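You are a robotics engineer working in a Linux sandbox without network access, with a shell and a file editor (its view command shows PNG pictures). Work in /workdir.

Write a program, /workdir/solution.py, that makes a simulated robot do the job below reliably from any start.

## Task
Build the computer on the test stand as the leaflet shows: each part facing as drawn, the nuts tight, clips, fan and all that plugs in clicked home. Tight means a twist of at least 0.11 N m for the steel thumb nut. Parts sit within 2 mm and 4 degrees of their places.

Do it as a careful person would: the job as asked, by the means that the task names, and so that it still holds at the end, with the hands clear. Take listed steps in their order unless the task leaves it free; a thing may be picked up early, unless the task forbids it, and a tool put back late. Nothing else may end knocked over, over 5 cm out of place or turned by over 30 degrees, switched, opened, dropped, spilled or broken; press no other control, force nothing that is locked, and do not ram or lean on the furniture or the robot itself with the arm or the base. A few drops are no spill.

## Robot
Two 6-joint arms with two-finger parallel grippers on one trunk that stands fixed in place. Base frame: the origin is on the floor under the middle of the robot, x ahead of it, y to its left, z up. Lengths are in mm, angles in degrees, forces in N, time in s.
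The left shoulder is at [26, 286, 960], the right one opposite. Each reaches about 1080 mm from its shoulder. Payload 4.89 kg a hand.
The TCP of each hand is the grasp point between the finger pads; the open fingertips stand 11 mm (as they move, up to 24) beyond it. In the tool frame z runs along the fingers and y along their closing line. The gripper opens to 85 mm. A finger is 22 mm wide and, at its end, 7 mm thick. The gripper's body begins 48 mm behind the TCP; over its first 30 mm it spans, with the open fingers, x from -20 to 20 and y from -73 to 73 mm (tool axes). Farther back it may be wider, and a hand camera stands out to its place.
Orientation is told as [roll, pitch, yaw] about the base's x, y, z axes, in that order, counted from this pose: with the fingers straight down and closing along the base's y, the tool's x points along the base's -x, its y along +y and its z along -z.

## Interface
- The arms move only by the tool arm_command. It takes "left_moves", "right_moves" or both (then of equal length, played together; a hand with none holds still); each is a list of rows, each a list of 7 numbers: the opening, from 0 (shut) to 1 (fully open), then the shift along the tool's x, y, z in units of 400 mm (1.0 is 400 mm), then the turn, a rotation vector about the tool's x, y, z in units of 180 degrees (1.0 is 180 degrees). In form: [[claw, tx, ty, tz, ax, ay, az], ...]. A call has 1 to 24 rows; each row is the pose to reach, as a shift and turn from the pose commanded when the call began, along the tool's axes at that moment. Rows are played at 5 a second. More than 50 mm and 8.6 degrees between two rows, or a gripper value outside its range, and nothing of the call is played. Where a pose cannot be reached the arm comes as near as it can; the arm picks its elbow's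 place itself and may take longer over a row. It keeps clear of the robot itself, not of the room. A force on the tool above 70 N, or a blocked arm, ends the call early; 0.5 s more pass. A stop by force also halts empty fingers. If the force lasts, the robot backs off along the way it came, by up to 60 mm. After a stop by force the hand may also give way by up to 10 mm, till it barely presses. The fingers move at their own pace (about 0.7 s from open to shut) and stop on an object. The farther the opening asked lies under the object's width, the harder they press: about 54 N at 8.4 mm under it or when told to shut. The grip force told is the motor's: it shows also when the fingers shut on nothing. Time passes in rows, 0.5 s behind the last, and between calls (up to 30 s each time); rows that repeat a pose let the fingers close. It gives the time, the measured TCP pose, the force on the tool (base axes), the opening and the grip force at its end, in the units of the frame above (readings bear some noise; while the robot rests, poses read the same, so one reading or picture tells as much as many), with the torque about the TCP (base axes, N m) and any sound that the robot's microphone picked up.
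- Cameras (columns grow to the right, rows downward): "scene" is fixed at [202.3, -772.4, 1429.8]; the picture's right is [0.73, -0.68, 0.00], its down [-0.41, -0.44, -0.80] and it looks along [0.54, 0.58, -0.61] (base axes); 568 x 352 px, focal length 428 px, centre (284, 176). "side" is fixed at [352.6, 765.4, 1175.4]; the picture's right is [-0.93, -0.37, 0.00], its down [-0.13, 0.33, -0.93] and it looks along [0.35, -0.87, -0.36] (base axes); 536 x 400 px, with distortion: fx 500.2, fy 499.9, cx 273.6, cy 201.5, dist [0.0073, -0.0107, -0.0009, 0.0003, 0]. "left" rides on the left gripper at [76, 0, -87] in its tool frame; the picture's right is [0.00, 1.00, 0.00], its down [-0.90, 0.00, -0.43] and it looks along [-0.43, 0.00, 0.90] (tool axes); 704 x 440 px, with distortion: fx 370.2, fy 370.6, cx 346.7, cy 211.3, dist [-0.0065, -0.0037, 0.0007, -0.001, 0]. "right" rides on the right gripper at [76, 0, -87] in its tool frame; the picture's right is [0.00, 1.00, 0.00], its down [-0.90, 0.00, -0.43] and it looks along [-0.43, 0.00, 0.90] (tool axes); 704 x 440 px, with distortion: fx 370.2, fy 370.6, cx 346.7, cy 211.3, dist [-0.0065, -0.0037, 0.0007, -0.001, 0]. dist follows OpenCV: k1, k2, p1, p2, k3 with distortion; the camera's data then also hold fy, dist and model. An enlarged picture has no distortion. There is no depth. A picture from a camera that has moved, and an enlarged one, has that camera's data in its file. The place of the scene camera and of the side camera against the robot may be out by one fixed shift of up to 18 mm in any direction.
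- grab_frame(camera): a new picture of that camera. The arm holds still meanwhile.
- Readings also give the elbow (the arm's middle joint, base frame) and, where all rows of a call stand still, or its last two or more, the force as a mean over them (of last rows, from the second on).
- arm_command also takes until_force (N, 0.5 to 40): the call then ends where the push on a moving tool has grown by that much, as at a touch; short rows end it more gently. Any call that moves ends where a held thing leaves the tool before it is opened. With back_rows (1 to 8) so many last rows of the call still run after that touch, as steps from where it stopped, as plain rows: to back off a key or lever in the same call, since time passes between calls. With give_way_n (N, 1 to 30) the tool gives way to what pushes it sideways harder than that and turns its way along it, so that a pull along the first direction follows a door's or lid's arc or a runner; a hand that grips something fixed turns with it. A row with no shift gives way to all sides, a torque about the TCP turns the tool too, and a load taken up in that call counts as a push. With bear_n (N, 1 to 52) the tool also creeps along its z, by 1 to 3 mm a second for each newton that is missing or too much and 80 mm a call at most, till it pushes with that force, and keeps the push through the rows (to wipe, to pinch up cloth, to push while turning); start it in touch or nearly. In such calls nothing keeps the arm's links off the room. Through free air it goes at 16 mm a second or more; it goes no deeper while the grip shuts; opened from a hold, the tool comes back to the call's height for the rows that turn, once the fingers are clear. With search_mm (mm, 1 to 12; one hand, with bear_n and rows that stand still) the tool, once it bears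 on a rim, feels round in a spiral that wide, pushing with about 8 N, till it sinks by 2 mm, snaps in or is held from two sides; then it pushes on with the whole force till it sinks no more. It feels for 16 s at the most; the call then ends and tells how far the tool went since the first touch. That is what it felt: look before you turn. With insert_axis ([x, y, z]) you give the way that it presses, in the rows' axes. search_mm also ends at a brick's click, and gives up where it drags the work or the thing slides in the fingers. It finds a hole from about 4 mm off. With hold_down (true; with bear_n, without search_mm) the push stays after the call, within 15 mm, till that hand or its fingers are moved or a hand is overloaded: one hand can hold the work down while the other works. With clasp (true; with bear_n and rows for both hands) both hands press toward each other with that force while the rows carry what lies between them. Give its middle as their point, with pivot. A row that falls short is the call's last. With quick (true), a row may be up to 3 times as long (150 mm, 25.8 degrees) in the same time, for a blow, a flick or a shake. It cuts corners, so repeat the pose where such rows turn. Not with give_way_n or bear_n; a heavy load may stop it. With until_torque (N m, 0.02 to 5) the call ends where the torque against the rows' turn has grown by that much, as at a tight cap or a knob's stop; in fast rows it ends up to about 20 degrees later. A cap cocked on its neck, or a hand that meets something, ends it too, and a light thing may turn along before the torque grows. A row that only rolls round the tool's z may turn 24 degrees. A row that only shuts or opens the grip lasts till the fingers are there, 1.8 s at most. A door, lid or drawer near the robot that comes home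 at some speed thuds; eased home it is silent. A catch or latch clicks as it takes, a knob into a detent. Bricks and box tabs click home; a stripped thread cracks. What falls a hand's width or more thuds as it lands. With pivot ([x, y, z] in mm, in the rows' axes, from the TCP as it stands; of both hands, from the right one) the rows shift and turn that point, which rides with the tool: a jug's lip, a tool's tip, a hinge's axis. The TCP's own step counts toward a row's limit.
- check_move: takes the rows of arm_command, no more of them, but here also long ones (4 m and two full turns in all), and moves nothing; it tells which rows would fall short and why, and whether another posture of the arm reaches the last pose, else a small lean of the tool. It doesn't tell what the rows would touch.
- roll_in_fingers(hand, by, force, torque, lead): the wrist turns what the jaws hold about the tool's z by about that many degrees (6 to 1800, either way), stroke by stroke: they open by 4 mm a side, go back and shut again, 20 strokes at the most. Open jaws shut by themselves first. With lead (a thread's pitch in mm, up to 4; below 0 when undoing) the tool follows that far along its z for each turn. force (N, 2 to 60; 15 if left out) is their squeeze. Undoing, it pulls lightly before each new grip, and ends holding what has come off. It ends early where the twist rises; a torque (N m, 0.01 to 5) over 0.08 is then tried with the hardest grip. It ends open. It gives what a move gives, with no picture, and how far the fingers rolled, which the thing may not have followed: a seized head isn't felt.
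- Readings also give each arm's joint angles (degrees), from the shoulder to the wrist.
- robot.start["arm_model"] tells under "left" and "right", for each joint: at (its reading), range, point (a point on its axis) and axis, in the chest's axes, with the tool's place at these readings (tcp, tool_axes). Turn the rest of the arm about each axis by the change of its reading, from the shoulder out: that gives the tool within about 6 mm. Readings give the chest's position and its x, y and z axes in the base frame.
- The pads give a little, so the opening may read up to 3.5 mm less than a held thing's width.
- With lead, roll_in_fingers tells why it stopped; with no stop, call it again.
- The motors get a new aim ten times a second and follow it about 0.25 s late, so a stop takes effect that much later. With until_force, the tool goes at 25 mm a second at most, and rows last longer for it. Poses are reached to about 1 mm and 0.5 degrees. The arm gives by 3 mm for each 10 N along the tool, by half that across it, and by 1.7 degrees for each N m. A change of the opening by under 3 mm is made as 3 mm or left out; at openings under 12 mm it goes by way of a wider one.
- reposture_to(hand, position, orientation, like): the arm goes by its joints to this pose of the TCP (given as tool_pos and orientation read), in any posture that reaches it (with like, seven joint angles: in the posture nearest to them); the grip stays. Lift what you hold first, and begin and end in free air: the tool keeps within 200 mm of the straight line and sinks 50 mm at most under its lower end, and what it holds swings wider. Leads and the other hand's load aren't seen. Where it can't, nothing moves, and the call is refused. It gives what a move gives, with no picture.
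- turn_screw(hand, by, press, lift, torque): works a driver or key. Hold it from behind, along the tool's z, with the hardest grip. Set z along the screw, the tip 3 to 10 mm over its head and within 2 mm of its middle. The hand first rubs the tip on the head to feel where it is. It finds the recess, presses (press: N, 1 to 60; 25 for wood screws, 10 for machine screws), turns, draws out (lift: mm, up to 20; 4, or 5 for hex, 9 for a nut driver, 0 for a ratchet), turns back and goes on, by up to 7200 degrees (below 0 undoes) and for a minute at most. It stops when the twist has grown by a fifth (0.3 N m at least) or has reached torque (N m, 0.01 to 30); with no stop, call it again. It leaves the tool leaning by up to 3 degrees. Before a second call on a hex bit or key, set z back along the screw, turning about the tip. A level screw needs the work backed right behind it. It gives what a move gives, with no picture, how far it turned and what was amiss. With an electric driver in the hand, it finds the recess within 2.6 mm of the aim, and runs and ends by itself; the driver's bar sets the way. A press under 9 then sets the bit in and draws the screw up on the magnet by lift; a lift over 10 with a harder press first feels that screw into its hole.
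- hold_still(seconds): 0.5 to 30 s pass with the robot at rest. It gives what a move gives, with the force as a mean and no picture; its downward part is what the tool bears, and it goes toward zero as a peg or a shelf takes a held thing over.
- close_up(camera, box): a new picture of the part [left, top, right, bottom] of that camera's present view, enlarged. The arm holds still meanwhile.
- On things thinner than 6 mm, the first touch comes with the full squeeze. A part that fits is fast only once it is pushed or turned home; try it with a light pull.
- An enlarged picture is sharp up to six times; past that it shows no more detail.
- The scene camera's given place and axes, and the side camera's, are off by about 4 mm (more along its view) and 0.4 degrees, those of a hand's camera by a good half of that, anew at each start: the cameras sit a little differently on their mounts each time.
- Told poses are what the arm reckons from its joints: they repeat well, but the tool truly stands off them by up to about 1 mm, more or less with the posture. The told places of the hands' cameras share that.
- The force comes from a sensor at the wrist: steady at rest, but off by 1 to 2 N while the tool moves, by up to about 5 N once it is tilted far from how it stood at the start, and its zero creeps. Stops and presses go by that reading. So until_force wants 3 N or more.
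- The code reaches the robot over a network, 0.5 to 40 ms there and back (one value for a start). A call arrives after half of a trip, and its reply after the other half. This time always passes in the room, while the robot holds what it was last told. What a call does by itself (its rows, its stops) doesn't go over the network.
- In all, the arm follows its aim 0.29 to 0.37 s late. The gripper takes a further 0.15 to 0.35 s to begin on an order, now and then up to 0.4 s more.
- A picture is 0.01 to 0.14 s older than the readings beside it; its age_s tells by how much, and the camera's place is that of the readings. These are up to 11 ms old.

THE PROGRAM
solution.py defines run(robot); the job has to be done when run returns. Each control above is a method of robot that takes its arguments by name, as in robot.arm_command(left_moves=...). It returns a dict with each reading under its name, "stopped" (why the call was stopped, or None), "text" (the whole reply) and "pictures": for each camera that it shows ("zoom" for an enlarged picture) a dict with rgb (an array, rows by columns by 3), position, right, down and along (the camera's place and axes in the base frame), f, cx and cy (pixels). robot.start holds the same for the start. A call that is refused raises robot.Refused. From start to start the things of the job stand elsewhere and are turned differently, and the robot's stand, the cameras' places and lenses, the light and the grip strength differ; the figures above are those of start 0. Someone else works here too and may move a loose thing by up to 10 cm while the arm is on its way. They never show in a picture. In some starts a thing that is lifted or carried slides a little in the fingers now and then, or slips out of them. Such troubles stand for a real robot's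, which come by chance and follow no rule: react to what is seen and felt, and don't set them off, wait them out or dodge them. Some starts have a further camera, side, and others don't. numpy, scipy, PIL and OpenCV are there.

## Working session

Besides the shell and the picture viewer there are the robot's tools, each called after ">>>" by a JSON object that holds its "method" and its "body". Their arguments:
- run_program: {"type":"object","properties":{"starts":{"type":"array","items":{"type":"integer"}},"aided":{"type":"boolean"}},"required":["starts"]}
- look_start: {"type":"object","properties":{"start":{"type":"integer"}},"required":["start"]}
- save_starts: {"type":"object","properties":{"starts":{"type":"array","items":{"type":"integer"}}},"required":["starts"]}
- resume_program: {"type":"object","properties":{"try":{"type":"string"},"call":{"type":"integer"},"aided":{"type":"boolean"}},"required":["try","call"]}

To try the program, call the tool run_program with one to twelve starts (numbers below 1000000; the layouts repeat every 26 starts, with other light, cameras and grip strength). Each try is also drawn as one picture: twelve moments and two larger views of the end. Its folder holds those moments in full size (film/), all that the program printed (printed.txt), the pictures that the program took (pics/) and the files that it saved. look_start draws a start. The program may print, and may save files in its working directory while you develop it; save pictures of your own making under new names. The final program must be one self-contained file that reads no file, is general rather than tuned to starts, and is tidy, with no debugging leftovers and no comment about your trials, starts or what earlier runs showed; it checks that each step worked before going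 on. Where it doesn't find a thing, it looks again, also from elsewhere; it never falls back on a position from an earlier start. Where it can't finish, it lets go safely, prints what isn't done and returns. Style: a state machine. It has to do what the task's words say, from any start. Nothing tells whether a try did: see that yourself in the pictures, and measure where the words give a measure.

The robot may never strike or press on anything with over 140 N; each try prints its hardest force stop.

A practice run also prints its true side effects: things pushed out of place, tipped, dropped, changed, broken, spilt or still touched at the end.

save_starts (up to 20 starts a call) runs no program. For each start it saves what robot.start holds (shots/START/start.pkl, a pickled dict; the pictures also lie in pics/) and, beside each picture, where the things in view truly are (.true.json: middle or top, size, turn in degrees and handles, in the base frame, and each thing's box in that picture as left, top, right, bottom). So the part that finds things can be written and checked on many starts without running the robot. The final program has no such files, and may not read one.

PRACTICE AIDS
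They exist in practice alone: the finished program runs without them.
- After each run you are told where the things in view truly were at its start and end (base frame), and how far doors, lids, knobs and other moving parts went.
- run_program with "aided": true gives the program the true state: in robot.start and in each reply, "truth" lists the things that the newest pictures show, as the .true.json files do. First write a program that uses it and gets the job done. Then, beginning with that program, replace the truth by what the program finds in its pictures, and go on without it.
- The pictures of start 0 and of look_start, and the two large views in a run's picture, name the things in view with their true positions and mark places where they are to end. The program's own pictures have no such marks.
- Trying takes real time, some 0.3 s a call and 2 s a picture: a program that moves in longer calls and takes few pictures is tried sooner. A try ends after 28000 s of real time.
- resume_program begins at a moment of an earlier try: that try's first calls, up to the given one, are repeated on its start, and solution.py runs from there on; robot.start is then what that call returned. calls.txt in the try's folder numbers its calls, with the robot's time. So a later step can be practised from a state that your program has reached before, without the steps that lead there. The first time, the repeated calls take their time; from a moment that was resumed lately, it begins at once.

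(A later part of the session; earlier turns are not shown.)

```bash
cd /workdir; cat src/c_solid.py src/d_models.py
```

```text
# ----------------------------------------------------------------------------
# Shapes: every thing is a set of coloured convex solids.
# ----------------------------------------------------------------------------

class Solid:
    """A convex solid spanned between two polygons with equally many corners."""

    def __init__(self, lower, upper, colour, smooth=False):
        lower, upper = np.asarray(lower, float), np.asarray(upper, float)
        count = len(lower)
        self.colour = np.asarray(colour, float)
        self.vertices = np.vstack([lower, upper])
        ring, after = np.arange(count), np.roll(np.arange(count), -1)
        caps = [np.cross(p - p.mean(0), p[after] - p.mean(0)).sum(0) for p in (lower, upper)]
        normals = np.vstack([np.cross(upper[after] - lower, upper - lower[after]), caps])
        anchors = np.vstack([lower, lower[:1], upper[:1]])
        normals /= np.linalg.norm(normals, axis=1, keepdims=True)
        normals *= np.sign(np.sum(normals * (anchors - self.vertices.mean(0)), axis=1))[:, None]
        self.normals, self.offsets = normals, np.sum(normals * anchors, axis=1)
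        self.edge_ends = np.stack([np.vstack([lower, upper, lower]), np.vstack([lower[after], upper[after], upper])], 1)
        faces = np.stack([np.tile(ring, 3), np.r_[[count] * count, [count + 1] * count, np.roll(ring, 1)]], 1)
        self.edge_normals = normals[faces]
        self.edge_smooth = np.r_[np.zeros(2 * count, bool), np.full(count, smooth)]


def extrude(axis, span, polygon, colour, smooth=False, far_polygon=None):
    """A prism along axis 'x', 'y' or 'z'; the polygon lists the two other coordinates in their order."""
    index = "xyz".index(axis)
    ends = (polygon, polygon if far_polygon is None else far_polygon)
    lower, upper = (np.insert(np.asarray(p, float), index, level, axis=1) for p, level in zip(ends, span))
    return Solid(lower, upper, colour, smooth)


def box(xs, ys, zs, colour):
    return extrude("z", zs, [(xs[0], ys[0]), (xs[1], ys[0]), (xs[1], ys[1]), (xs[0], ys[1])], colour)


def about(middle, size):
    return middle - size / 2, middle + size / 2


def cylinder(axis, span, centre, diameter, colour, far_diameter=None, sides=24):
    angles = (np.arange(sides) + 0.5) * 2 * np.pi / sides
    circle = np.column_stack([np.cos(angles), np.sin(angles)]) / 2
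    far = diameter if far_diameter is None else far_diameter
    return extrude(axis, span, circle * diameter + centre, colour, sides > 8, circle * far + centre)


def wall(axis, span, inner, outer, zs, lead, colour):
    """A socket's wall along axis 'x' or 'y' with a lead-in (width, depth) at its inner top edge."""
    top_inner = inner + math.copysign(lead[0], outer - inner)
    profile = [(outer, zs[0]), (inner, zs[0]), (inner, zs[1] - lead[1]), (top_inner, zs[1]), (outer, zs[1])]
    return extrude(axis, span, profile, colour)


def socket(centre, inner, outer, zs, lead, colour, corners=None):
    """Four walls round a rectangular pocket; with corners, only wall pieces that long at each corner."""
    solids = []
    for along, axis in enumerate("xy"):
        across = 1 - along
        low, high = about(centre[along], outer[along])
        spans = [(low, high)] if corners is None else [(low, low + corners[along]), (high - corners[along], high)]
        for span, sign in itertools.product(spans, (-0.5, 0.5)):
            solids.append(wall(axis, span, centre[across] + sign * inner[across],
                               centre[across] + sign * outer[across], zs, lead, colour))
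    return solids


class Shape:
    """Solids for the eye, and boxes (x, y and z spans) for keeping clear."""

    def __init__(self, solids):
        self.solids = solids
        self.edge_ends = np.concatenate([s.edge_ends for s in solids])
        self.edge_normals = np.concatenate([s.edge_normals for s in solids])
        self.edge_smooth = np.concatenate([s.edge_smooth for s in solids])
        self.vertices = np.concatenate([s.vertices for s in solids])
        self.first_vertex = np.cumsum([0] + [len(s.vertices) for s in solids[:-1]])
        self.low, self.high = self.vertices.min(0), self.vertices.max(0)
        self.centre = (self.low + self.high) / 2
        self.radius = float(np.linalg.norm(self.vertices - self.centre, axis=1).max())
        self.spans = np.array([np.column_stack([s.vertices.min(0), s.vertices.max(0)]) for s in solids])
        self.hull = self.spans[np.ptp(self.spans, axis=2).min(1) > 0.1]
        self.inside = np.concatenate([0.75 * s.vertices + 0.25 * s.vertices.mean(0) for s in solids])
        self.corners = np.array(list(itertools.product(*zip(self.low, self.high))))

    def holds(self, points, rim=0.0):
        """Which of the points, given in its own frame, lie in its boxes or within a rim of them."""
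        return np.all((points[:, None] > self.hull[:, :, 0] - rim) & (points[:, None] < self.hull[:, :, 1] + rim), axis=2).any(1)

    def resting(self, up):
        """The pose in which it stands over the origin with one of its directions up."""
        rotation = rot_between(up, EZ)
        return pose(-(rotation @ self.centre) * (1, 1, 0) - EZ * (self.vertices @ rotation[2]).min(), rotation)


def trace(bodies, view, pixels):
    """Cast the rays of pixels into bodies, a list of (shape, pose).

    Gives for each ray the depth, the body's index (-1 for none), the colour and the normal of what it meets.
    """
    count = len(pixels)
    depth, owner = np.full(count, np.inf), np.full(count, -1)
    colour, normal = np.zeros((count, 3)), np.zeros((count, 3))
    rays = view.rays(pixels)
    for index, (shape, placed) in enumerate(bodies):
        corners, corner_depth = view.project(apply(placed, shape.vertices))
        behind = np.minimum.reduceat(corner_depth, shape.first_vertex) < 5
        low = np.minimum.reduceat(corners, shape.first_vertex)
        high = np.maximum.reduceat(corners, shape.first_vertex)
        near = ((pixels[:, 0] >= low[:, :1]) & (pixels[:, 0] <= high[:, :1])
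                & (pixels[:, 1] >= low[:, 1:]) & (pixels[:, 1] <= high[:, 1:]) & ~behind[:, None])
        origin = apply(inverse(placed), view.position)
        local = rays @ placed[:3, :3]
        for number in np.flatnonzero(near.any(1)):
            solid, which = shape.solids[number], np.flatnonzero(near[number])
            slope = local[which] @ solid.normals.T
            slope[np.abs(slope) < 1e-9] = 1e-9
            crossing = (solid.offsets - solid.normals @ origin) / slope
            entering = np.where(slope < 0, crossing, -np.inf)
            face = entering.argmax(1)
            enter = entering[np.arange(len(which)), face]
            hit = (enter < np.where(slope > 0, crossing, np.inf).min(1)) & (enter < depth[which]) & (enter > 0)
            which = which[hit]
            depth[which], owner[which], colour[which] = enter[hit], index, solid.colour
            normal[which] = solid.normals[face[hit]] @ placed[:3, :3].T
    return depth, owner, colour, normal


# ----------------------------------------------------------------------------
# The parts.  Each part's axes are the board's once it is fitted; its origin is the middle of what plugs in.
# Colours are given for a picture that is balanced so that the bench top is mid grey.
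# ----------------------------------------------------------------------------

BENCH = (128, 128, 128)
BLACK = (58, 58, 58)
HOLE = (35, 35, 35)
WHITE = (205, 203, 200)
PLATE = (180, 181, 178)
STEEL = (155, 155, 155)
ALUMINIUM = (175, 180, 184)
BRASS = (155, 130, 75)
GOLD = (175, 142, 60)
YELLOW = (210, 180, 56)
ORANGE = (205, 118, 56)
COPPER = (160, 100, 68)
WOOD = (175, 140, 95)
WOOD_SHADE = (95, 68, 45)
BOARD_BLUE = (68, 88, 114)
CLIP_BLUE = (61, 105, 175)
SLOT_RED = (185, 68, 63)
SLOT_GREEN = (72, 144, 86)
SLOT_PURPLE = (117, 80, 160)
CARD_RED = (135, 65, 62)
CARD_GREEN = (55, 100, 65)
CARD_PURPLE = (95, 68, 128)
CARD_GOLD = (140, 115, 48)
MEMORY_GREEN = (48, 122, 78)
CHIP_GREEN = (52, 80, 64)
PAD_GREY = (110, 110, 112)
FINGER_GREY = (55, 55, 57)

BOARD_THICKNESS = 2.4
BOARD_HOLES = list(itertools.product((-103.0, 103.0), (-83.0, 83.0)))
PROCESSOR_AT = (-22, 48)
STUDS_AT = [(-68, 48), (24, 48)]
STICK_AT = (-40, -2)
MEMORY_AT = [(52, 12), (73, 12)]
POWER_AT = (100, 5)
NETWORK_AT = (-50, -31)
GRAPHICS_AT = (-25, -56)
DIAGNOSTIC_AT = (-40, -84)
CELL_AT = (28, -83)
BEEPER_AT = (70, -78)


def square(size):
    return about(0, size)


def slab(centre, size, zs, colour):
    return box(about(centre[0], size[0]), about(centre[1], size[1]), zs, colour)


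def decal(level):
    return level - 0.03, level + 0.03


def board_shape():
    solids = [box(square(226), square(186), (-BOARD_THICKNESS, 0), BOARD_BLUE),
              box((-113, -89), (-5, 60.1), (0, 27.2), ALUMINIUM),
              slab(PROCESSOR_AT, (45, 45), (0, 3), BLACK),
              extrude("z", decal(0), [(-58, 14), (-44.6, 14), (-58, 27.4)], YELLOW),
              slab(STICK_AT, (76, 18), (0, 1), BLACK),
              box((-86, -82.8), about(STICK_AT[1], 22.2), (0, 6.3), ORANGE),
              slab((25, -13), (22, 22), (0, 3), BLACK),
              cylinder("z", (0, 6.6), BEEPER_AT, 13.2, WHITE),
              cylinder("z", decal(6.6), BEEPER_AT, 5.6, (90, 90, 90))]
    for hole in BOARD_HOLES:
        solids += [cylinder("z", decal(0), hole, 12.1, WHITE), cylinder("z", decal(0.03), hole, 5.1, HOLE)]
    for centre in STUDS_AT:
        solids += [cylinder("z", (0, 12.1), centre, 10.1, BRASS, sides=6),
                   cylinder("z", (12.1, 26.4), centre, 5.1, STEEL),
                   cylinder("z", (26.4, 27.9), centre, 5.1, STEEL, 2.5)]
    solids += socket(PROCESSOR_AT, (38.3, 38.3), (45.2, 45.2), (3, 6.5), (1.2, 1.4), WHITE, (10.4, 10.4))
    solids += socket(STICK_AT, (81, 23), (86, 28), (0, 5.4), (1, 1.1), BLACK, (7.4, 7.4))
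    solids += socket(POWER_AT, (7.8, 50.8), (13.7, 56.7), (0, 6.5), (1.0, 1.0), WHITE)
    solids.append(slab(POWER_AT, (7.8, 50.8), (0, 0.6), BLACK))
    for centre in MEMORY_AT:
        solids += socket(centre, (2.6, 134), (8.5, 142), (0, 6.4), (1, 1), BLACK)
        solids += [wall("x", about(centre[0], 8.5), centre[1] + sign * 67.0, centre[1] + sign * 71, (6.4, 16.1),
                        (2.0, 2.0), colour) for sign, colour in ((-1, WHITE), (1, BLACK))]
    for centre, length, colour in ((NETWORK_AT, 26.7, SLOT_GREEN), (GRAPHICS_AT, 80.7, SLOT_RED),
                                   (DIAGNOSTIC_AT, 40.7, SLOT_PURPLE), (CELL_AT, 10.7, YELLOW)):
        solids += socket(centre, (length, 2.6), (length + 5.8, 8.6), (0, 6.45), (1, 1), colour)
    solids += [slab((25 + k * 3.4, -13), (1.7, 22), (3, 17.2), BLACK) for k in range(-3, 4)]
    solids += [cylinder("z", (0, 8.5), (12 * k - 66, 86), 6.5, STEEL, sides=16) for k in range(8)]
    solids += [slab((-80, y), (8, 8), (0, 5.1), BLACK) for y in (18, 30, 66)]
    return Shape(solids)


def stand_shape():
    """The test stand; its origin lies on the bench under the middle of the four studs."""
    solids = [box(square(249.6), (-104.7, 104.2), (4.8, 6), PLATE), box((-122, -118), (-14, 69), (6, 52), ORANGE)]
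    for hole in BOARD_HOLES:
        solids += [cylinder("z", (6, 18), hole, 10, BRASS, sides=6), cylinder("z", (18, 26.6), hole, 4.05, STEEL),
                   cylinder("z", (26.6, 28.1), hole, 4.05, STEEL, 2)]
    return Shape(solids)


def nut_shape():
    return Shape([cylinder("z", (0, 10), (0, 0), 16.1, STEEL), cylinder("z", (-0.03, 10.03), (0, 0), 4.4, HOLE, sides=16)])


def processor_shape():
    return Shape([box(square(37.5), square(37.5), (0, 1.3), CHIP_GREEN),
                  box(square(33.1), square(33.1), (1.3, 4.6), WHITE),
                  extrude("z", decal(4.6), [(-15.9, -15.9), (-3, -15.9), (-15.9, -3)], YELLOW)])


def stick_shape():
    return Shape([box((-40, -32), square(22.1), (0, 9.7), ORANGE), box((-32, 40), square(22.1), (0, 6.9), BLACK)]
                 + [box((-32, 40), about(4 * k - 10, 2.15), (6.9, 9.7), BLACK) for k in range(6)])


def cooler_shape():
    solids = [box(square(29.8), square(29.8), (0, 3), COPPER), box(square(58.1), square(58.1), (3, 6.7), ALUMINIUM)]
    solids += [box(about(3.55 * k, 1.3), square(58.1), (6.7, 32.1), ALUMINIUM) for k in range(-8, 9)]
    for sign in (-1, 1):
        solids += [box((sign * 29, sign * 54.1), square(16.15), (3, 6.1), ALUMINIUM),
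                   slab((sign * 46, 0), (5.95, 5.95), (2.97, 6.13), (90, 90, 90))]
    return Shape(solids + socket((0, 0), (50.9, 50.9), (58, 58), (32.1, 36.1), (1.5, 1.5), BLACK, (10.5, 10.5)))


def clip_shape():
    return Shape([cylinder("z", (0, 33), (0, 0), 13, CLIP_BLUE), cylinder("z", (33, 34), (0, 0), 13, CLIP_BLUE, 11),
                  cylinder("z", decal(0), (0, 0), 5.8, (14, 38, 76), sides=16)])


def fan_shape():
    return Shape([box(square(50.1), square(50.1), (0, 15), BLACK),
                  cylinder("z", (-0.03, 15.03), (0, 0), 46, (85, 85, 82)),
                  cylinder("z", decal(15.03), (0, 0), 19, WHITE)])


def memory_shape():
    return Shape([box(square(1.9), square(133.4), (0, 5.9), GOLD),
                  box(square(6.35), (-54, 66.7), (5.9, 31), MEMORY_GREEN),
                  box(square(6.35), (-66.7, -54), (5.9, 31), WHITE)])


def power_shape():
    return Shape([box(square(6.7), square(50.1), (0, 6.1), WHITE), box(square(10.6), square(52.2), (6.1, 14.1), WHITE),
                  box((-3.1, -1.1), square(52.1), (14.1, 38), CARD_GOLD),
                  box(decal(-3.1), square(44.4), (17.7, 34.1), WHITE)]
                 + [cylinder("z", (14.1, 35), (2, y), 5.9, COPPER if y < 0 else BLACK, sides=16)
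                    for y in (-20, -12, 4, 12, 20)])


def card_solids(plug, length, height, colour):
    """What the cards share: plug, board, the black strip over the plug and the bracket."""
    return [box(square(plug), square(2), (0, 5.7), GOLD),
            box(square(length), square(2), (5.7, height - 0.2), colour),
            box(square(length - 8), square(6.3), (5.7, 9.3), BLACK),
            box((-length / 2 - 1.6, -length / 2), (-9.1, 3.1), (6.1, height), ALUMINIUM)]


def network_shape():
    return Shape(card_solids(26, 70.3, 43.7, CARD_GREEN) + [box((-35.1, -15), (-8.1, -1), (17.5, 33.4), STEEL),
                                                            box((0, 14), (-2.6, -1), (19.8, 33.2), BLACK)])


def graphics_shape():
    return Shape(card_solids(80.3, 120.3, 57.6, CARD_RED) + [box((-55.2, 56), (-5.1, -1), (8, 53.2), SLOT_RED),
                                                             box((-13, 29), (-12, -5.1), (9.6, 51.6), BLACK)])


def diagnostic_shape():
    return Shape(card_solids(40.2, 70.3, 39.7, CARD_PURPLE) + [box((0, 26.1), (-5, -1), (17.7, 35.4), BLACK)])


def cell_shape():
    return Shape([box(square(10), square(2), (0, 5.7), GOLD), box(square(14.1), square(6.1), (5.7, 10.3), WHITE),
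                  cylinder("y", square(4.4), (0, 19.7), 20.8, YELLOW, sides=32)])


def beeper_shape():
    return Shape([cylinder("z", (0, 1), (0, 0), 2.7, GOLD, 5, sides=16), cylinder("z", (1, 6.1), (0, 0), 5, GOLD, sides=16),
                  cylinder("z", (6.1, 17.4), (0, 0), 12.5, BLACK)])


def rack_shape():
    slots = (((-43, 89), (81, 3)), ((-43, 39), (27, 3)), ((-43, -9), (41, 3)), ((76, -84), (8, 51)))
    return Shape([box(square(230), square(240), (0, 13.5), WOOD)]
                 + [slab(centre, size, decal(13.5), WOOD_SHADE) for centre, size in slots])


def block_shape():
    return Shape([box(square(185), square(92), (0, 12), WOOD)]
                 + [slab((x, 23), (size, size), decal(12), WOOD_SHADE) for x, size in ((-70, 14), (-25, 14), (20, 6))])


def rest_shape():
    return Shape([slab((x, 0), (18, 160), (0, 14), WOOD) for x in (-73, 73)] + [slab((0, 0), (128, 20), (0, 14), WOOD)])


def pedestal_shape():
    return Shape([box(square(46), square(46), (0, 4), WOOD), box(square(28), square(28), (4, 12.5), BLACK)])


def leaflet_shape():
    """The leaflet on its backing; its origin is the middle of its lower edge."""
    return Shape([box(square(420), (0, 300), (-4, 0), WHITE)])


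def fingertip_reach(opening):
    """How far the fingertips stand beyond the TCP."""
    return np.sqrt(57.5 ** 2 - (opening / 2 - 5.7) ** 2) - 33.2


def pad_shape(opening):
    """The two finger pads, in the tool's frame."""
    tip, half, radius, length = fingertip_reach(opening), 10.95, 4.75, 37.35
    arc = [(half - radius + radius * math.cos(a), tip - radius + radius * math.sin(a))
           for a in np.radians(np.linspace(0, 90, 7))]
    outline = [(half, tip - length)] + arc + [(-x, z) for x, z in arc[::-1]] + [(-half, tip - length)]
    face, rubber = opening / 2, 1.53
    solids = []
    for sign in (-1, 1):
        solids += [extrude("y", (sign * face, sign * (face + rubber)), outline, FINGER_GREY, True),
                   extrude("y", (sign * (face + rubber), sign * (face + 6.6)), outline, PAD_GREY, True)]
    return Shape(solids)


def finger_shape(opening):
    """The fingers behind the pads, as far as they stand in the own camera's way."""
    tip, face = fingertip_reach(opening), opening / 2
    profile = [(6.6, -38), (6.6, -6.2), (11.6, -6.2), (13.9, -11.2), (13.9, -38)]
    knuckle = [(2, -56), (1.2, -37.5), (15, -37.5), (47 - 0.14 * opening, -48), (47 - 0.14 * opening, -56)]
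    return Shape([extrude("x", square(width), [(sign * (face + y), tip + z) for y, z in outline], FINGER_GREY)
                  for sign in (-1, 1) for width, outline in ((14.4, profile), (27, knuckle))])
```

```bash
cd /workdir; cat src/e_fit.py src/f_clear.py
```

```text
# ----------------------------------------------------------------------------
# Pictures, and fitting shapes to their edges.
# ----------------------------------------------------------------------------

DARK, BRIGHT = math.log(55), math.log(220)


def colour_features(rgb):
    """Log brightness, and two colour ratios that shading leaves alone."""
    logs = np.log(np.maximum(np.asarray(rgb, np.float32), 0) + np.float32(12))
    red, green, blue = logs[..., 0], logs[..., 1], logs[..., 2]
    return np.stack([(red + green + blue) / 3, red - green, (red + green) / 2 - blue], -1)


class View:
    """One undistorted picture with its camera; camera is the pose of right, down and along."""

    def __init__(self, rgb, focal, centre, camera, gain):
        self.rgb, self.focal, self.centre, self.camera, self.gain = rgb, focal, np.asarray(centre, float), camera, gain
        self.height, self.width = rgb.shape[:2]
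        self.blockers = []
        self.tool = None

    @property
    def position(self):
        return self.camera[:3, 3]

    def project(self, points):
        local = (np.asarray(points, float) - self.position) @ self.camera[:3, :3]
        depth = local[..., 2]
        return self.centre + self.focal * local[..., :2] / np.maximum(depth, 1.0)[..., None], depth

    def rays(self, pixels):
        flat = (np.asarray(pixels, float) - self.centre) / self.focal
        return np.concatenate([flat, np.ones(flat.shape[:-1] + (1,))], -1) @ self.camera[:3, :3].T

    def on_level(self, pixels, level):
        rays = self.rays(pixels)
        return self.position + rays * ((level - self.position[2]) / np.minimum(rays[..., 2:], -1e-3))

    def holds(self, pixels, border=0):
        return ((pixels[..., 0] >= border) & (pixels[..., 0] <= self.width - 1 - border)
                & (pixels[..., 1] >= border) & (pixels[..., 1] <= self.height - 1 - border))

    def _finger_mask(self):
        """Every fourth pixel that the own fingers hide."""
        mask = np.zeros((self.height // 4 + 1, self.width // 4 + 1), np.uint8)
        for shape, placed in self.blockers:
            for solid in shape.solids:
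                corners = np.clip(self.project(apply(placed, solid.vertices))[0] / 4, -5000, 5000)
                cv2.fillConvexPoly(mask, cv2.convexHull(corners.astype(np.int32)), 1)
        return cv2.dilate(mask, np.ones((3, 3))) > 0

    def behind_fingers(self, pixels):
        cells = (np.clip(pixels, 0, (self.width - 1, self.height - 1)) / 4).astype(int)
        return self._finger_mask[cells[..., 1], cells[..., 0]]

    def scale_at(self, point):
        """Pixels to the millimetre at a point."""
        return self.focal / max(float((point - self.position) @ self.camera[:3, 2]), 20.0)

    def features(self, stride):
        balanced = self.rgb * self.gain
        glare = cv2.inRange(self.rgb, (235, 235, 235), (255, 255, 255)) > 0
        balanced[glare] = 255 * np.min(self.gain)
        return colour_features(cv2.GaussianBlur(balanced, (0, 0), 0.8 * stride))

    def grain(self, stride):
        """The size of feature steps that noise makes."""
        rows = self.features(stride)[::8]
        return float(np.percentile(np.linalg.norm(rows[:, 2 * stride:] - rows[:, :-2 * stride], axis=2), 50))

    def sample(self, pixels, stride=1):
        grid = pixels.astype(np.float32).reshape(len(pixels), -1, 2)
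        values = cv2.remap(self.features(stride), grid, None, cv2.INTER_LINEAR, borderMode=cv2.BORDER_REPLICATE)
        return values.reshape(pixels.shape[:-1] + (3,))


def expected_features(colour, normal):
    """Features of a surface colour under light from above, and how much its shade, gloss and tint may vary."""
    lit = np.clip(normal[..., 2:], 0, 1)
    shade = 1.7 - 0.7 * lit
    glossy, deep = (np.all(colour == special, -1, keepdims=True) for special in (STEEL, HOLE))
    return np.concatenate([colour_features(colour * (0.62 + 0.38 * lit)), shade, 0.3 * glossy, shade + 5 * deep], -1)


def colour_match(seen, expected):
    """From 1 for a colour as expected down to 0."""
    brightness, warm, yellow, shade, gloss, slack = (expected[..., k] for k in range(6))
    tint = np.hypot(warm, yellow)
    scale = np.clip((seen[..., 1] * warm + seen[..., 2] * yellow) / np.maximum(tint ** 2, 1e-3), 0.6, 1.3)
    off_colour = ((seen[..., 1] - scale * warm) ** 2 + (seen[..., 2] - scale * yellow) ** 2) / (0.1 * (slack + tint)) ** 2
    gap = np.abs(np.clip(seen[..., 0], DARK, BRIGHT) - np.clip(brightness, DARK, BRIGHT))
    off_brightness = (np.maximum((gap - gloss) / shade - 0.15, 0) / 0.33) ** 2
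    return np.exp(-0.5 * np.minimum(off_colour + off_brightness, 30))


class EdgeSamples:
    """Points on the edges that a placed shape shows in a view, with the evidence found across each."""

    def __init__(self, shape, placed, view, reach, others=(), budget=500, region=None):
        self.view = view
        pixels_per_mm = view.scale_at(apply(placed, shape.centre) if region is None else region[0])
        self.stride = int(min(4, max(1, math.ceil(reach * pixels_per_mm / 16))))
        self._place(shape, placed, budget, region)
        if len(self.points):
            self._keep_visible([(shape, placed)] + list(others) + view.blockers)
        self.count = len(self.points)
        if self.count:
            self._measure(int(min(24, max(4, reach * pixels_per_mm / self.stride))))

    def _place(self, shape, placed, budget, region):
        view = self.view
        eye = apply(inverse(placed), view.position)
        facing = np.einsum("efk,ek->ef", shape.edge_normals, eye - shape.edge_ends.mean(1)) > 0
        edges = np.flatnonzero(np.where(shape.edge_smooth, facing[:, 0] != facing[:, 1], facing.any(1)))
        ends = apply(placed, shape.edge_ends[edges])
        pixels, _ = view.project(ends)
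        lengths = np.minimum(np.linalg.norm(pixels[:, 1] - pixels[:, 0], axis=1), 4000)
        bounds = np.r_[0, np.cumsum(lengths)]
        marks = np.arange(1.0, bounds[-1], 3.0)
        which = np.searchsorted(bounds, marks) - 1
        share = (marks - bounds[which]) / lengths[which]
        tangents = (ends[:, 1] - ends[:, 0])[which]
        points = ends[which, 0] + share[:, None] * tangents
        pixels, depth = view.project(points)
        keep = view.holds(pixels, 4) & (depth > 20)
        if region is not None:
            keep &= np.linalg.norm(points - region[0], axis=1) < region[1]
        keep = np.flatnonzero(keep)
        keep = keep[::max(1, len(keep) // (2 * budget))]
        self.edge, self.share = edges[which[keep]], share[keep]
        self.points, self.pixels, self.depth = points[keep], pixels[keep], depth[keep]
        along = view.project(self.points + tangents[keep] * 1e-3)[0] - self.pixels
        along /= np.maximum(np.linalg.norm(along, axis=1, keepdims=True), 1e-12)
        self.across = np.column_stack([-along[:, 1], along[:, 0]])

    def _keep_visible(self, bodies):
        count = len(self.points)
        gap = 1.5 * self.stride
        sides = np.vstack([self.pixels - gap * self.across, self.pixels + gap * self.across])
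        depth, owner, colour, normal = trace(bodies, self.view, sides)
        expected = expected_features(colour, normal).reshape(2, count, -1)
        depth, owner, normal = depth.reshape(2, count), owner.reshape(2, count), normal.reshape(2, count, 3)
        slack = 0.4 + 5 * gap * self.depth / self.view.focal
        behind = np.minimum(depth - self.depth, 1e3)
        keep = (behind.min(0) > -slack) & ((np.abs(behind) < slack) & (owner == 0)).any(0)
        known = owner >= 0
        change = np.linalg.norm((expected[0] - expected[1])[:, :3], axis=1)
        crease = np.sum(normal[0] * normal[1], axis=1) < 0.9
        keep &= ~known.all(0) | (change > 0.08) | crease | (behind.max(0) > 2 * slack + 1)
        self.clear = np.where(known.all(0), np.clip(change / 0.35, 0.25, 1.0), 1.0)[keep]
        self.expected, self.known = expected[:, keep], known[:, keep]
        for name in ("edge", "share", "points", "pixels", "depth", "across"):
            setattr(self, name, getattr(self, name)[keep])

    def _measure(self, steps):
        """Score each place along each sample's cross line as that sample's edge."""
        stride, rim = self.stride, 3
        line = np.arange(-steps - rim, steps + rim + 1) * float(stride)
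        along = np.column_stack([self.across[:, 1], -self.across[:, 0]])[:, None] * stride
        pixels = self.pixels[:, None] + line[None, :, None] * self.across[:, None]
        profile = sum(self.view.sample(pixels + k * along, stride) for k in (-1.5, 0, 1.5)) / 3
        slope = np.linalg.norm(profile[:, 2:] - profile[:, :-2], axis=2)[:, rim - 2:len(line) - rim]
        before, here, after = slope[:, :-2], slope[:, 1:-1], slope[:, 2:]
        peak = (here >= before) & (here > after)
        self.offsets = line[rim:-rim] + stride * peak * 0.5 * (before - after) / np.minimum(before - 2 * here + after, -1e-6)
        floor = 0.02 + 2 * self.view.grain(stride)
        strength = here ** 2 / (here ** 2 + (1.5 * floor) ** 2) * (here > floor)
        sides = (profile[:, :-2 * rim], profile[:, 2 * rim:])
        match = [colour_match(side, self.expected[k][:, None]) for k, side in enumerate(sides)]
        for k in (0, 1):
            other = colour_match(sides[k], self.expected[1 - k][:, None])
            match[k] = np.where(self.known[k][:, None], match[k], 1 - 0.4 * other)
        self.scores = peak * strength * (0.05 + 0.95 * match[0] * match[1]) * self.view.holds(pixels[:, rim:-rim], 2)

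    def pixel_gradient(self):
        """Change of each sample's place along its cross line for a shift of its point."""
        camera = self.view.camera[:3, :3]
        flat = (self.pixels - self.view.centre) / self.view.focal
        local = np.column_stack([self.across, -np.sum(self.across * flat, axis=1)])
        return (local * (self.view.focal / self.depth)[:, None]) @ camera.T

    def jacobian(self, pivot):
        """The same for a shift of the shape and a turn, in degrees, about a pivot."""
        gradient = self.pixel_gradient()
        return np.hstack([gradient, np.radians(np.cross(self.points - pivot, gradient))])

    def pull(self, predicted, spread):
        """Where each sample's edge most likely lies, and how sure that is."""
        near = self.scores * np.exp(-0.5 * ((self.offsets - predicted[:, None]) / spread) ** 2)
        total = near.sum(1)
        return (near * self.offsets).sum(1) / np.maximum(total, 1e-9), self.clear * total / (total + 0.25)

    def agreement(self, tolerance):
        """For each sample, the score of an edge within the tolerance, in pixels, of its place."""
        return (self.scores * (np.abs(self.offsets) <= tolerance)).max(1)


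def moved(placed, change, pivot):
    """The pose after a change of a shift and a turn about a pivot."""
    turn = rot_from_vector(change[3:])
    return pose(pivot + change[:3] + turn @ (placed[:3, 3] - pivot), turn @ placed[:3, :3])


def change_between(start, end, pivot):
    """The change that moved() needs to take start to end."""
    step = end @ inverse(start)
    return np.r_[apply(step, pivot) - pivot, rot_vector(step)]


def stiffness(shift, turn, axes=None):
    """Information matrix for spreads along and about the given axes (the base's by default)."""
    axes = np.eye(3) if axes is None else axes[:3, :3]
    matrix = np.zeros((6, 6))
    for block, spread in ((slice(0, 3), shift), (slice(3, 6), turn)):
        matrix[block, block] = axes @ np.diag(np.broadcast_to(np.asarray(spread, float), 3) ** -2.0) @ axes.T
    return matrix


def anneal(terms, information, bias, first_spread):
    """Solve for the change that lays samples on edges; terms are (samples, jacobian), spreads in mm."""
    change = np.zeros(len(bias))
    matrix = information
    for spread in np.geomspace(first_spread, first_spread / 3.5, 6):
        matrix, target = information.copy(), bias.copy()
        for samples, jacobian in terms:
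            pixels = max(spread * samples.view.focal / float(np.median(samples.depth)), 0.9 * samples.stride)
            found, sureness = samples.pull(jacobian @ change, pixels)
            weight = sureness / pixels ** 2 * min(1.0, 60.0 / samples.count)
            matrix += jacobian.T @ (jacobian * weight[:, None])
            target += jacobian.T @ (weight * found)
        change = np.linalg.solve(matrix, target)
    return change, matrix


class Fit:
    """The result of fitting: the pose, the share of edges confirmed, and the spread left in mm and degrees."""

    def __init__(self, placed, quality, count, spread):
        self.pose, self.quality, self.count, self.spread = placed, quality, count, spread


def fit_shape(shape, start, views, reach, prior=None, others=(), region=None, budget=500, finest=0.6):
    """Lay a shape's edges on those in the views, from a start that is within reach (mm).

    prior is (pose, information); region is (point, radius) and limits the edges used.
    """
    anchor, information = prior if prior is not None else (start, stiffness(3 * reach, 12))
    placed, matrix = start, information
    reaches = [reach]
    while reaches[-1] > finest:
        reaches.append(max(reaches[-1] * 0.5, finest))
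    for reach in reaches:
        pivot = apply(placed, shape.centre) if region is None else region[0]
        found = [EdgeSamples(shape, placed, view, reach, others, budget, region) for view in views]
        terms = [(samples, samples.jacobian(pivot)) for samples in found if samples.count > 3]
        bias = information @ change_between(placed, anchor, pivot)
        change, matrix = anneal(terms, information, bias, 0.6 * reach)
        placed = moved(placed, change, pivot)
    quality, count = edge_quality(shape, placed, views, others, region, budget, finest / 2)
    return Fit(placed, quality, count, np.sqrt(np.diag(np.linalg.inv(matrix))))


def edge_quality(shape, placed, views, others=(), region=None, budget=500, tolerance=0.3):
    """The share of a placed shape's edges that the views confirm, and the number of samples behind that."""
    total = weight = 0.0
    for view in views:
        samples = EdgeSamples(shape, placed, view, tolerance, others, budget, region)
        if samples.count:
            pixels = max(1.2, tolerance * view.focal / float(np.median(samples.depth)))
            total += float(samples.clear @ np.minimum(samples.agreement(pixels) / 0.5, 1))
            weight += float(samples.clear.sum())
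    return total / max(weight, 1.0), int(weight)


def colour_quality(shape, placed, views, others=()):
    """How well the faces of a placed shape show their colours, from 0 to 1; small patches count much."""
    colours, matches = [np.zeros((0, 3))], [np.zeros(0)]
    for view in views:
        corners = np.clip(view.project(apply(placed, shape.corners))[0], 0, (view.width - 1, view.height - 1))
        xs, ys = np.linspace(corners.min(0), corners.max(0), 36).T
        pixels = np.stack(np.meshgrid(xs, ys), -1).reshape(-1, 2)
        _, owner, colour, normal = trace([(shape, placed)] + list(others) + view.blockers, view, pixels)
        seen = owner == 0
        if seen.any() and np.ptp(corners, axis=0).min() > 2:
            colours.append(colour[seen])
            matches.append(colour_match(view.sample(pixels[seen], 1), expected_features(colour[seen], normal[seen])))
    _, patch, sizes = np.unique(np.concatenate(colours), axis=0, return_inverse=True, return_counts=True)
    if not len(sizes):
        return 0.0
    means = np.bincount(patch.ravel(), np.concatenate(matches)) / sizes
    return float(np.exp(np.average(np.log(0.1 + 0.9 * means), weights=np.sqrt(sizes))))


# ----------------------------------------------------------------------------
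# Keeping clear: oriented boxes and the gaps between them.
# ----------------------------------------------------------------------------

class Boxes:
    """Oriented boxes; tags tell what each belongs to."""

    def __init__(self, centres, axes, halves, tags):
        self.centres, self.axes, self.halves, self.tags = centres, axes, halves, tags
        self.extents = np.einsum("nij,nj->ni", np.abs(axes), halves)

    @staticmethod
    def at(spans, poses, tag=None):
        """Boxes given as x, y and z spans, at each of the poses; tagged with the pose's number by default."""
        spans, poses = np.asarray(spans, float), np.reshape(poses, (-1, 4, 4))
        centres = np.einsum("pij,nj->pni", poses[:, :3, :3], spans.mean(2)) + poses[:, None, :3, 3]
        tags = np.repeat(np.arange(len(poses)) if tag is None else [tag] * len(poses), len(spans))
        return Boxes(centres.reshape(-1, 3), np.repeat(poses[:, :3, :3], len(spans), 0),
                     np.tile(np.abs(spans[:, :, 1] - spans[:, :, 0]) / 2, (len(poses), 1)), tags)

    @staticmethod
    def joined(groups):
        return Boxes(*(np.concatenate([getattr(g, name) for g in groups]) for name in ("centres", "axes", "halves", "tags")))

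    def near_pairs(self, other, within):
        """The pairs that may be nearer than within: own indices, the other's, and their gaps (below 0 in overlap)."""
        low, high = self.centres - self.extents - within, self.centres + self.extents + within
        other_low, other_high = other.centres - other.extents, other.centres + other.extents
        around = np.flatnonzero(np.all((other_high > low.min(0)) & (other_low < high.max(0)), axis=1))
        near = np.ones((len(low), len(around)), bool)
        for k in range(3):
            near &= (other_high[around, k] > low[:, k, None]) & (other_low[around, k] < high[:, k, None])
        i, j = np.nonzero(near)
        j = around[j]
        turn = self.axes[i].transpose(0, 2, 1) @ other.axes[j]
        shift = np.einsum("pki,pk->pi", self.axes[i], other.centres[j] - self.centres[i])
        a, b, size = self.halves[i], other.halves[j], np.abs(turn)
        on_own = np.abs(shift) - a - np.einsum("pij,pj->pi", size, b)
        on_other = np.abs(np.einsum("pij,pi->pj", turn, shift)) - b - np.einsum("pij,pi->pj", size, a)
        one, two = [1, 2, 0], [2, 0, 1]
        on_edges = (np.abs(shift[:, two, None] * turn[:, one] - shift[:, one, None] * turn[:, two])
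                    - a[:, one, None] * size[:, two] - a[:, two, None] * size[:, one]
                    - b[:, None, one] * size[:, :, two] - b[:, None, two] * size[:, :, one])
        sine = np.sqrt(np.maximum(1 - turn ** 2, 0))
        on_edges = np.where(sine > 0.02, on_edges / np.maximum(sine, 0.02), -1e9).reshape(-1, 9)
        return i, j, np.hstack([on_own, on_other, on_edges]).max(1)

    def gaps(self, other, within):
        """For each of the own tags 0, 1, ... the smallest gap to the other boxes, or within if that is less."""
        smallest = np.full(self.tags.max() + 1, float(within))
        i, _, gap = self.near_pairs(other, within)
        np.minimum.at(smallest, self.tags[i], gap)
        return smallest


def finger_spans(opening, squeezed=None):
    """Boxes round the fingers in the tool's frame; with squeezed, round all they sweep on shutting that far."""
    inner = (opening if squeezed is None else squeezed) / 2
    face, tip = opening / 2, fingertip_reach(2 * inner)
    spans = []
    for sign in (-1, 1):
        spans += [((-11, 11), (sign * inner, sign * (face + 7)), (tip - 39, tip)),
                  ((-7.5, 7.5), (sign * (inner + 6), sign * (face + 13.2)), (tip - 41, tip - 6.3))]
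    return spans


def body_spans(opening):
    """Boxes round the rest of the hand: knuckles, palm, housing, sensor box, camera, its stalk, and the wrist."""
    tip, knuckle, link = fingertip_reach(opening), 47 + 0.36 * opening, 66 + 0.13 * opening
    spans = [((-16, 16), (sign * opening / 2, sign * knuckle), (tip - 58, tip - 39)) for sign in (-1, 1)]
    return spans + [((-21, 21), (-link, link), (-96, tip - 58)), ((-38, 38), (-42, 42), (-165, -96)),
                    ((-57, -30), (-20, 20), (-122, -82)), ((60, 102), (-16, 16), (-117, -82)),
                    ((37, 70), (-8, 8), (-128, -100)), ((-41, 41), (-41, 41), (-295, -165))]


def link_boxes(kinematics, postures):
    """Boxes round upper arm, forearm and the two wrist links, tagged by posture."""
    elbow, first, second, third, inward = kinematics.chain(postures)[1]
    starts = np.concatenate([kinematics.base + 138 * inward, elbow, first, second])
    ends = np.concatenate([elbow + 138 * inward, first, second, third])
    radii = np.repeat([65.0, 52.0, 46.0, 46.0], len(postures))
    return Boxes((starts + ends) / 2, frame_zy(ends - starts, np.concatenate([inward, inward, third - second, inward])),
                 np.column_stack([radii, radii, length(ends - starts) / 2 + radii + 8]), np.tile(np.arange(len(postures)), 4))
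```

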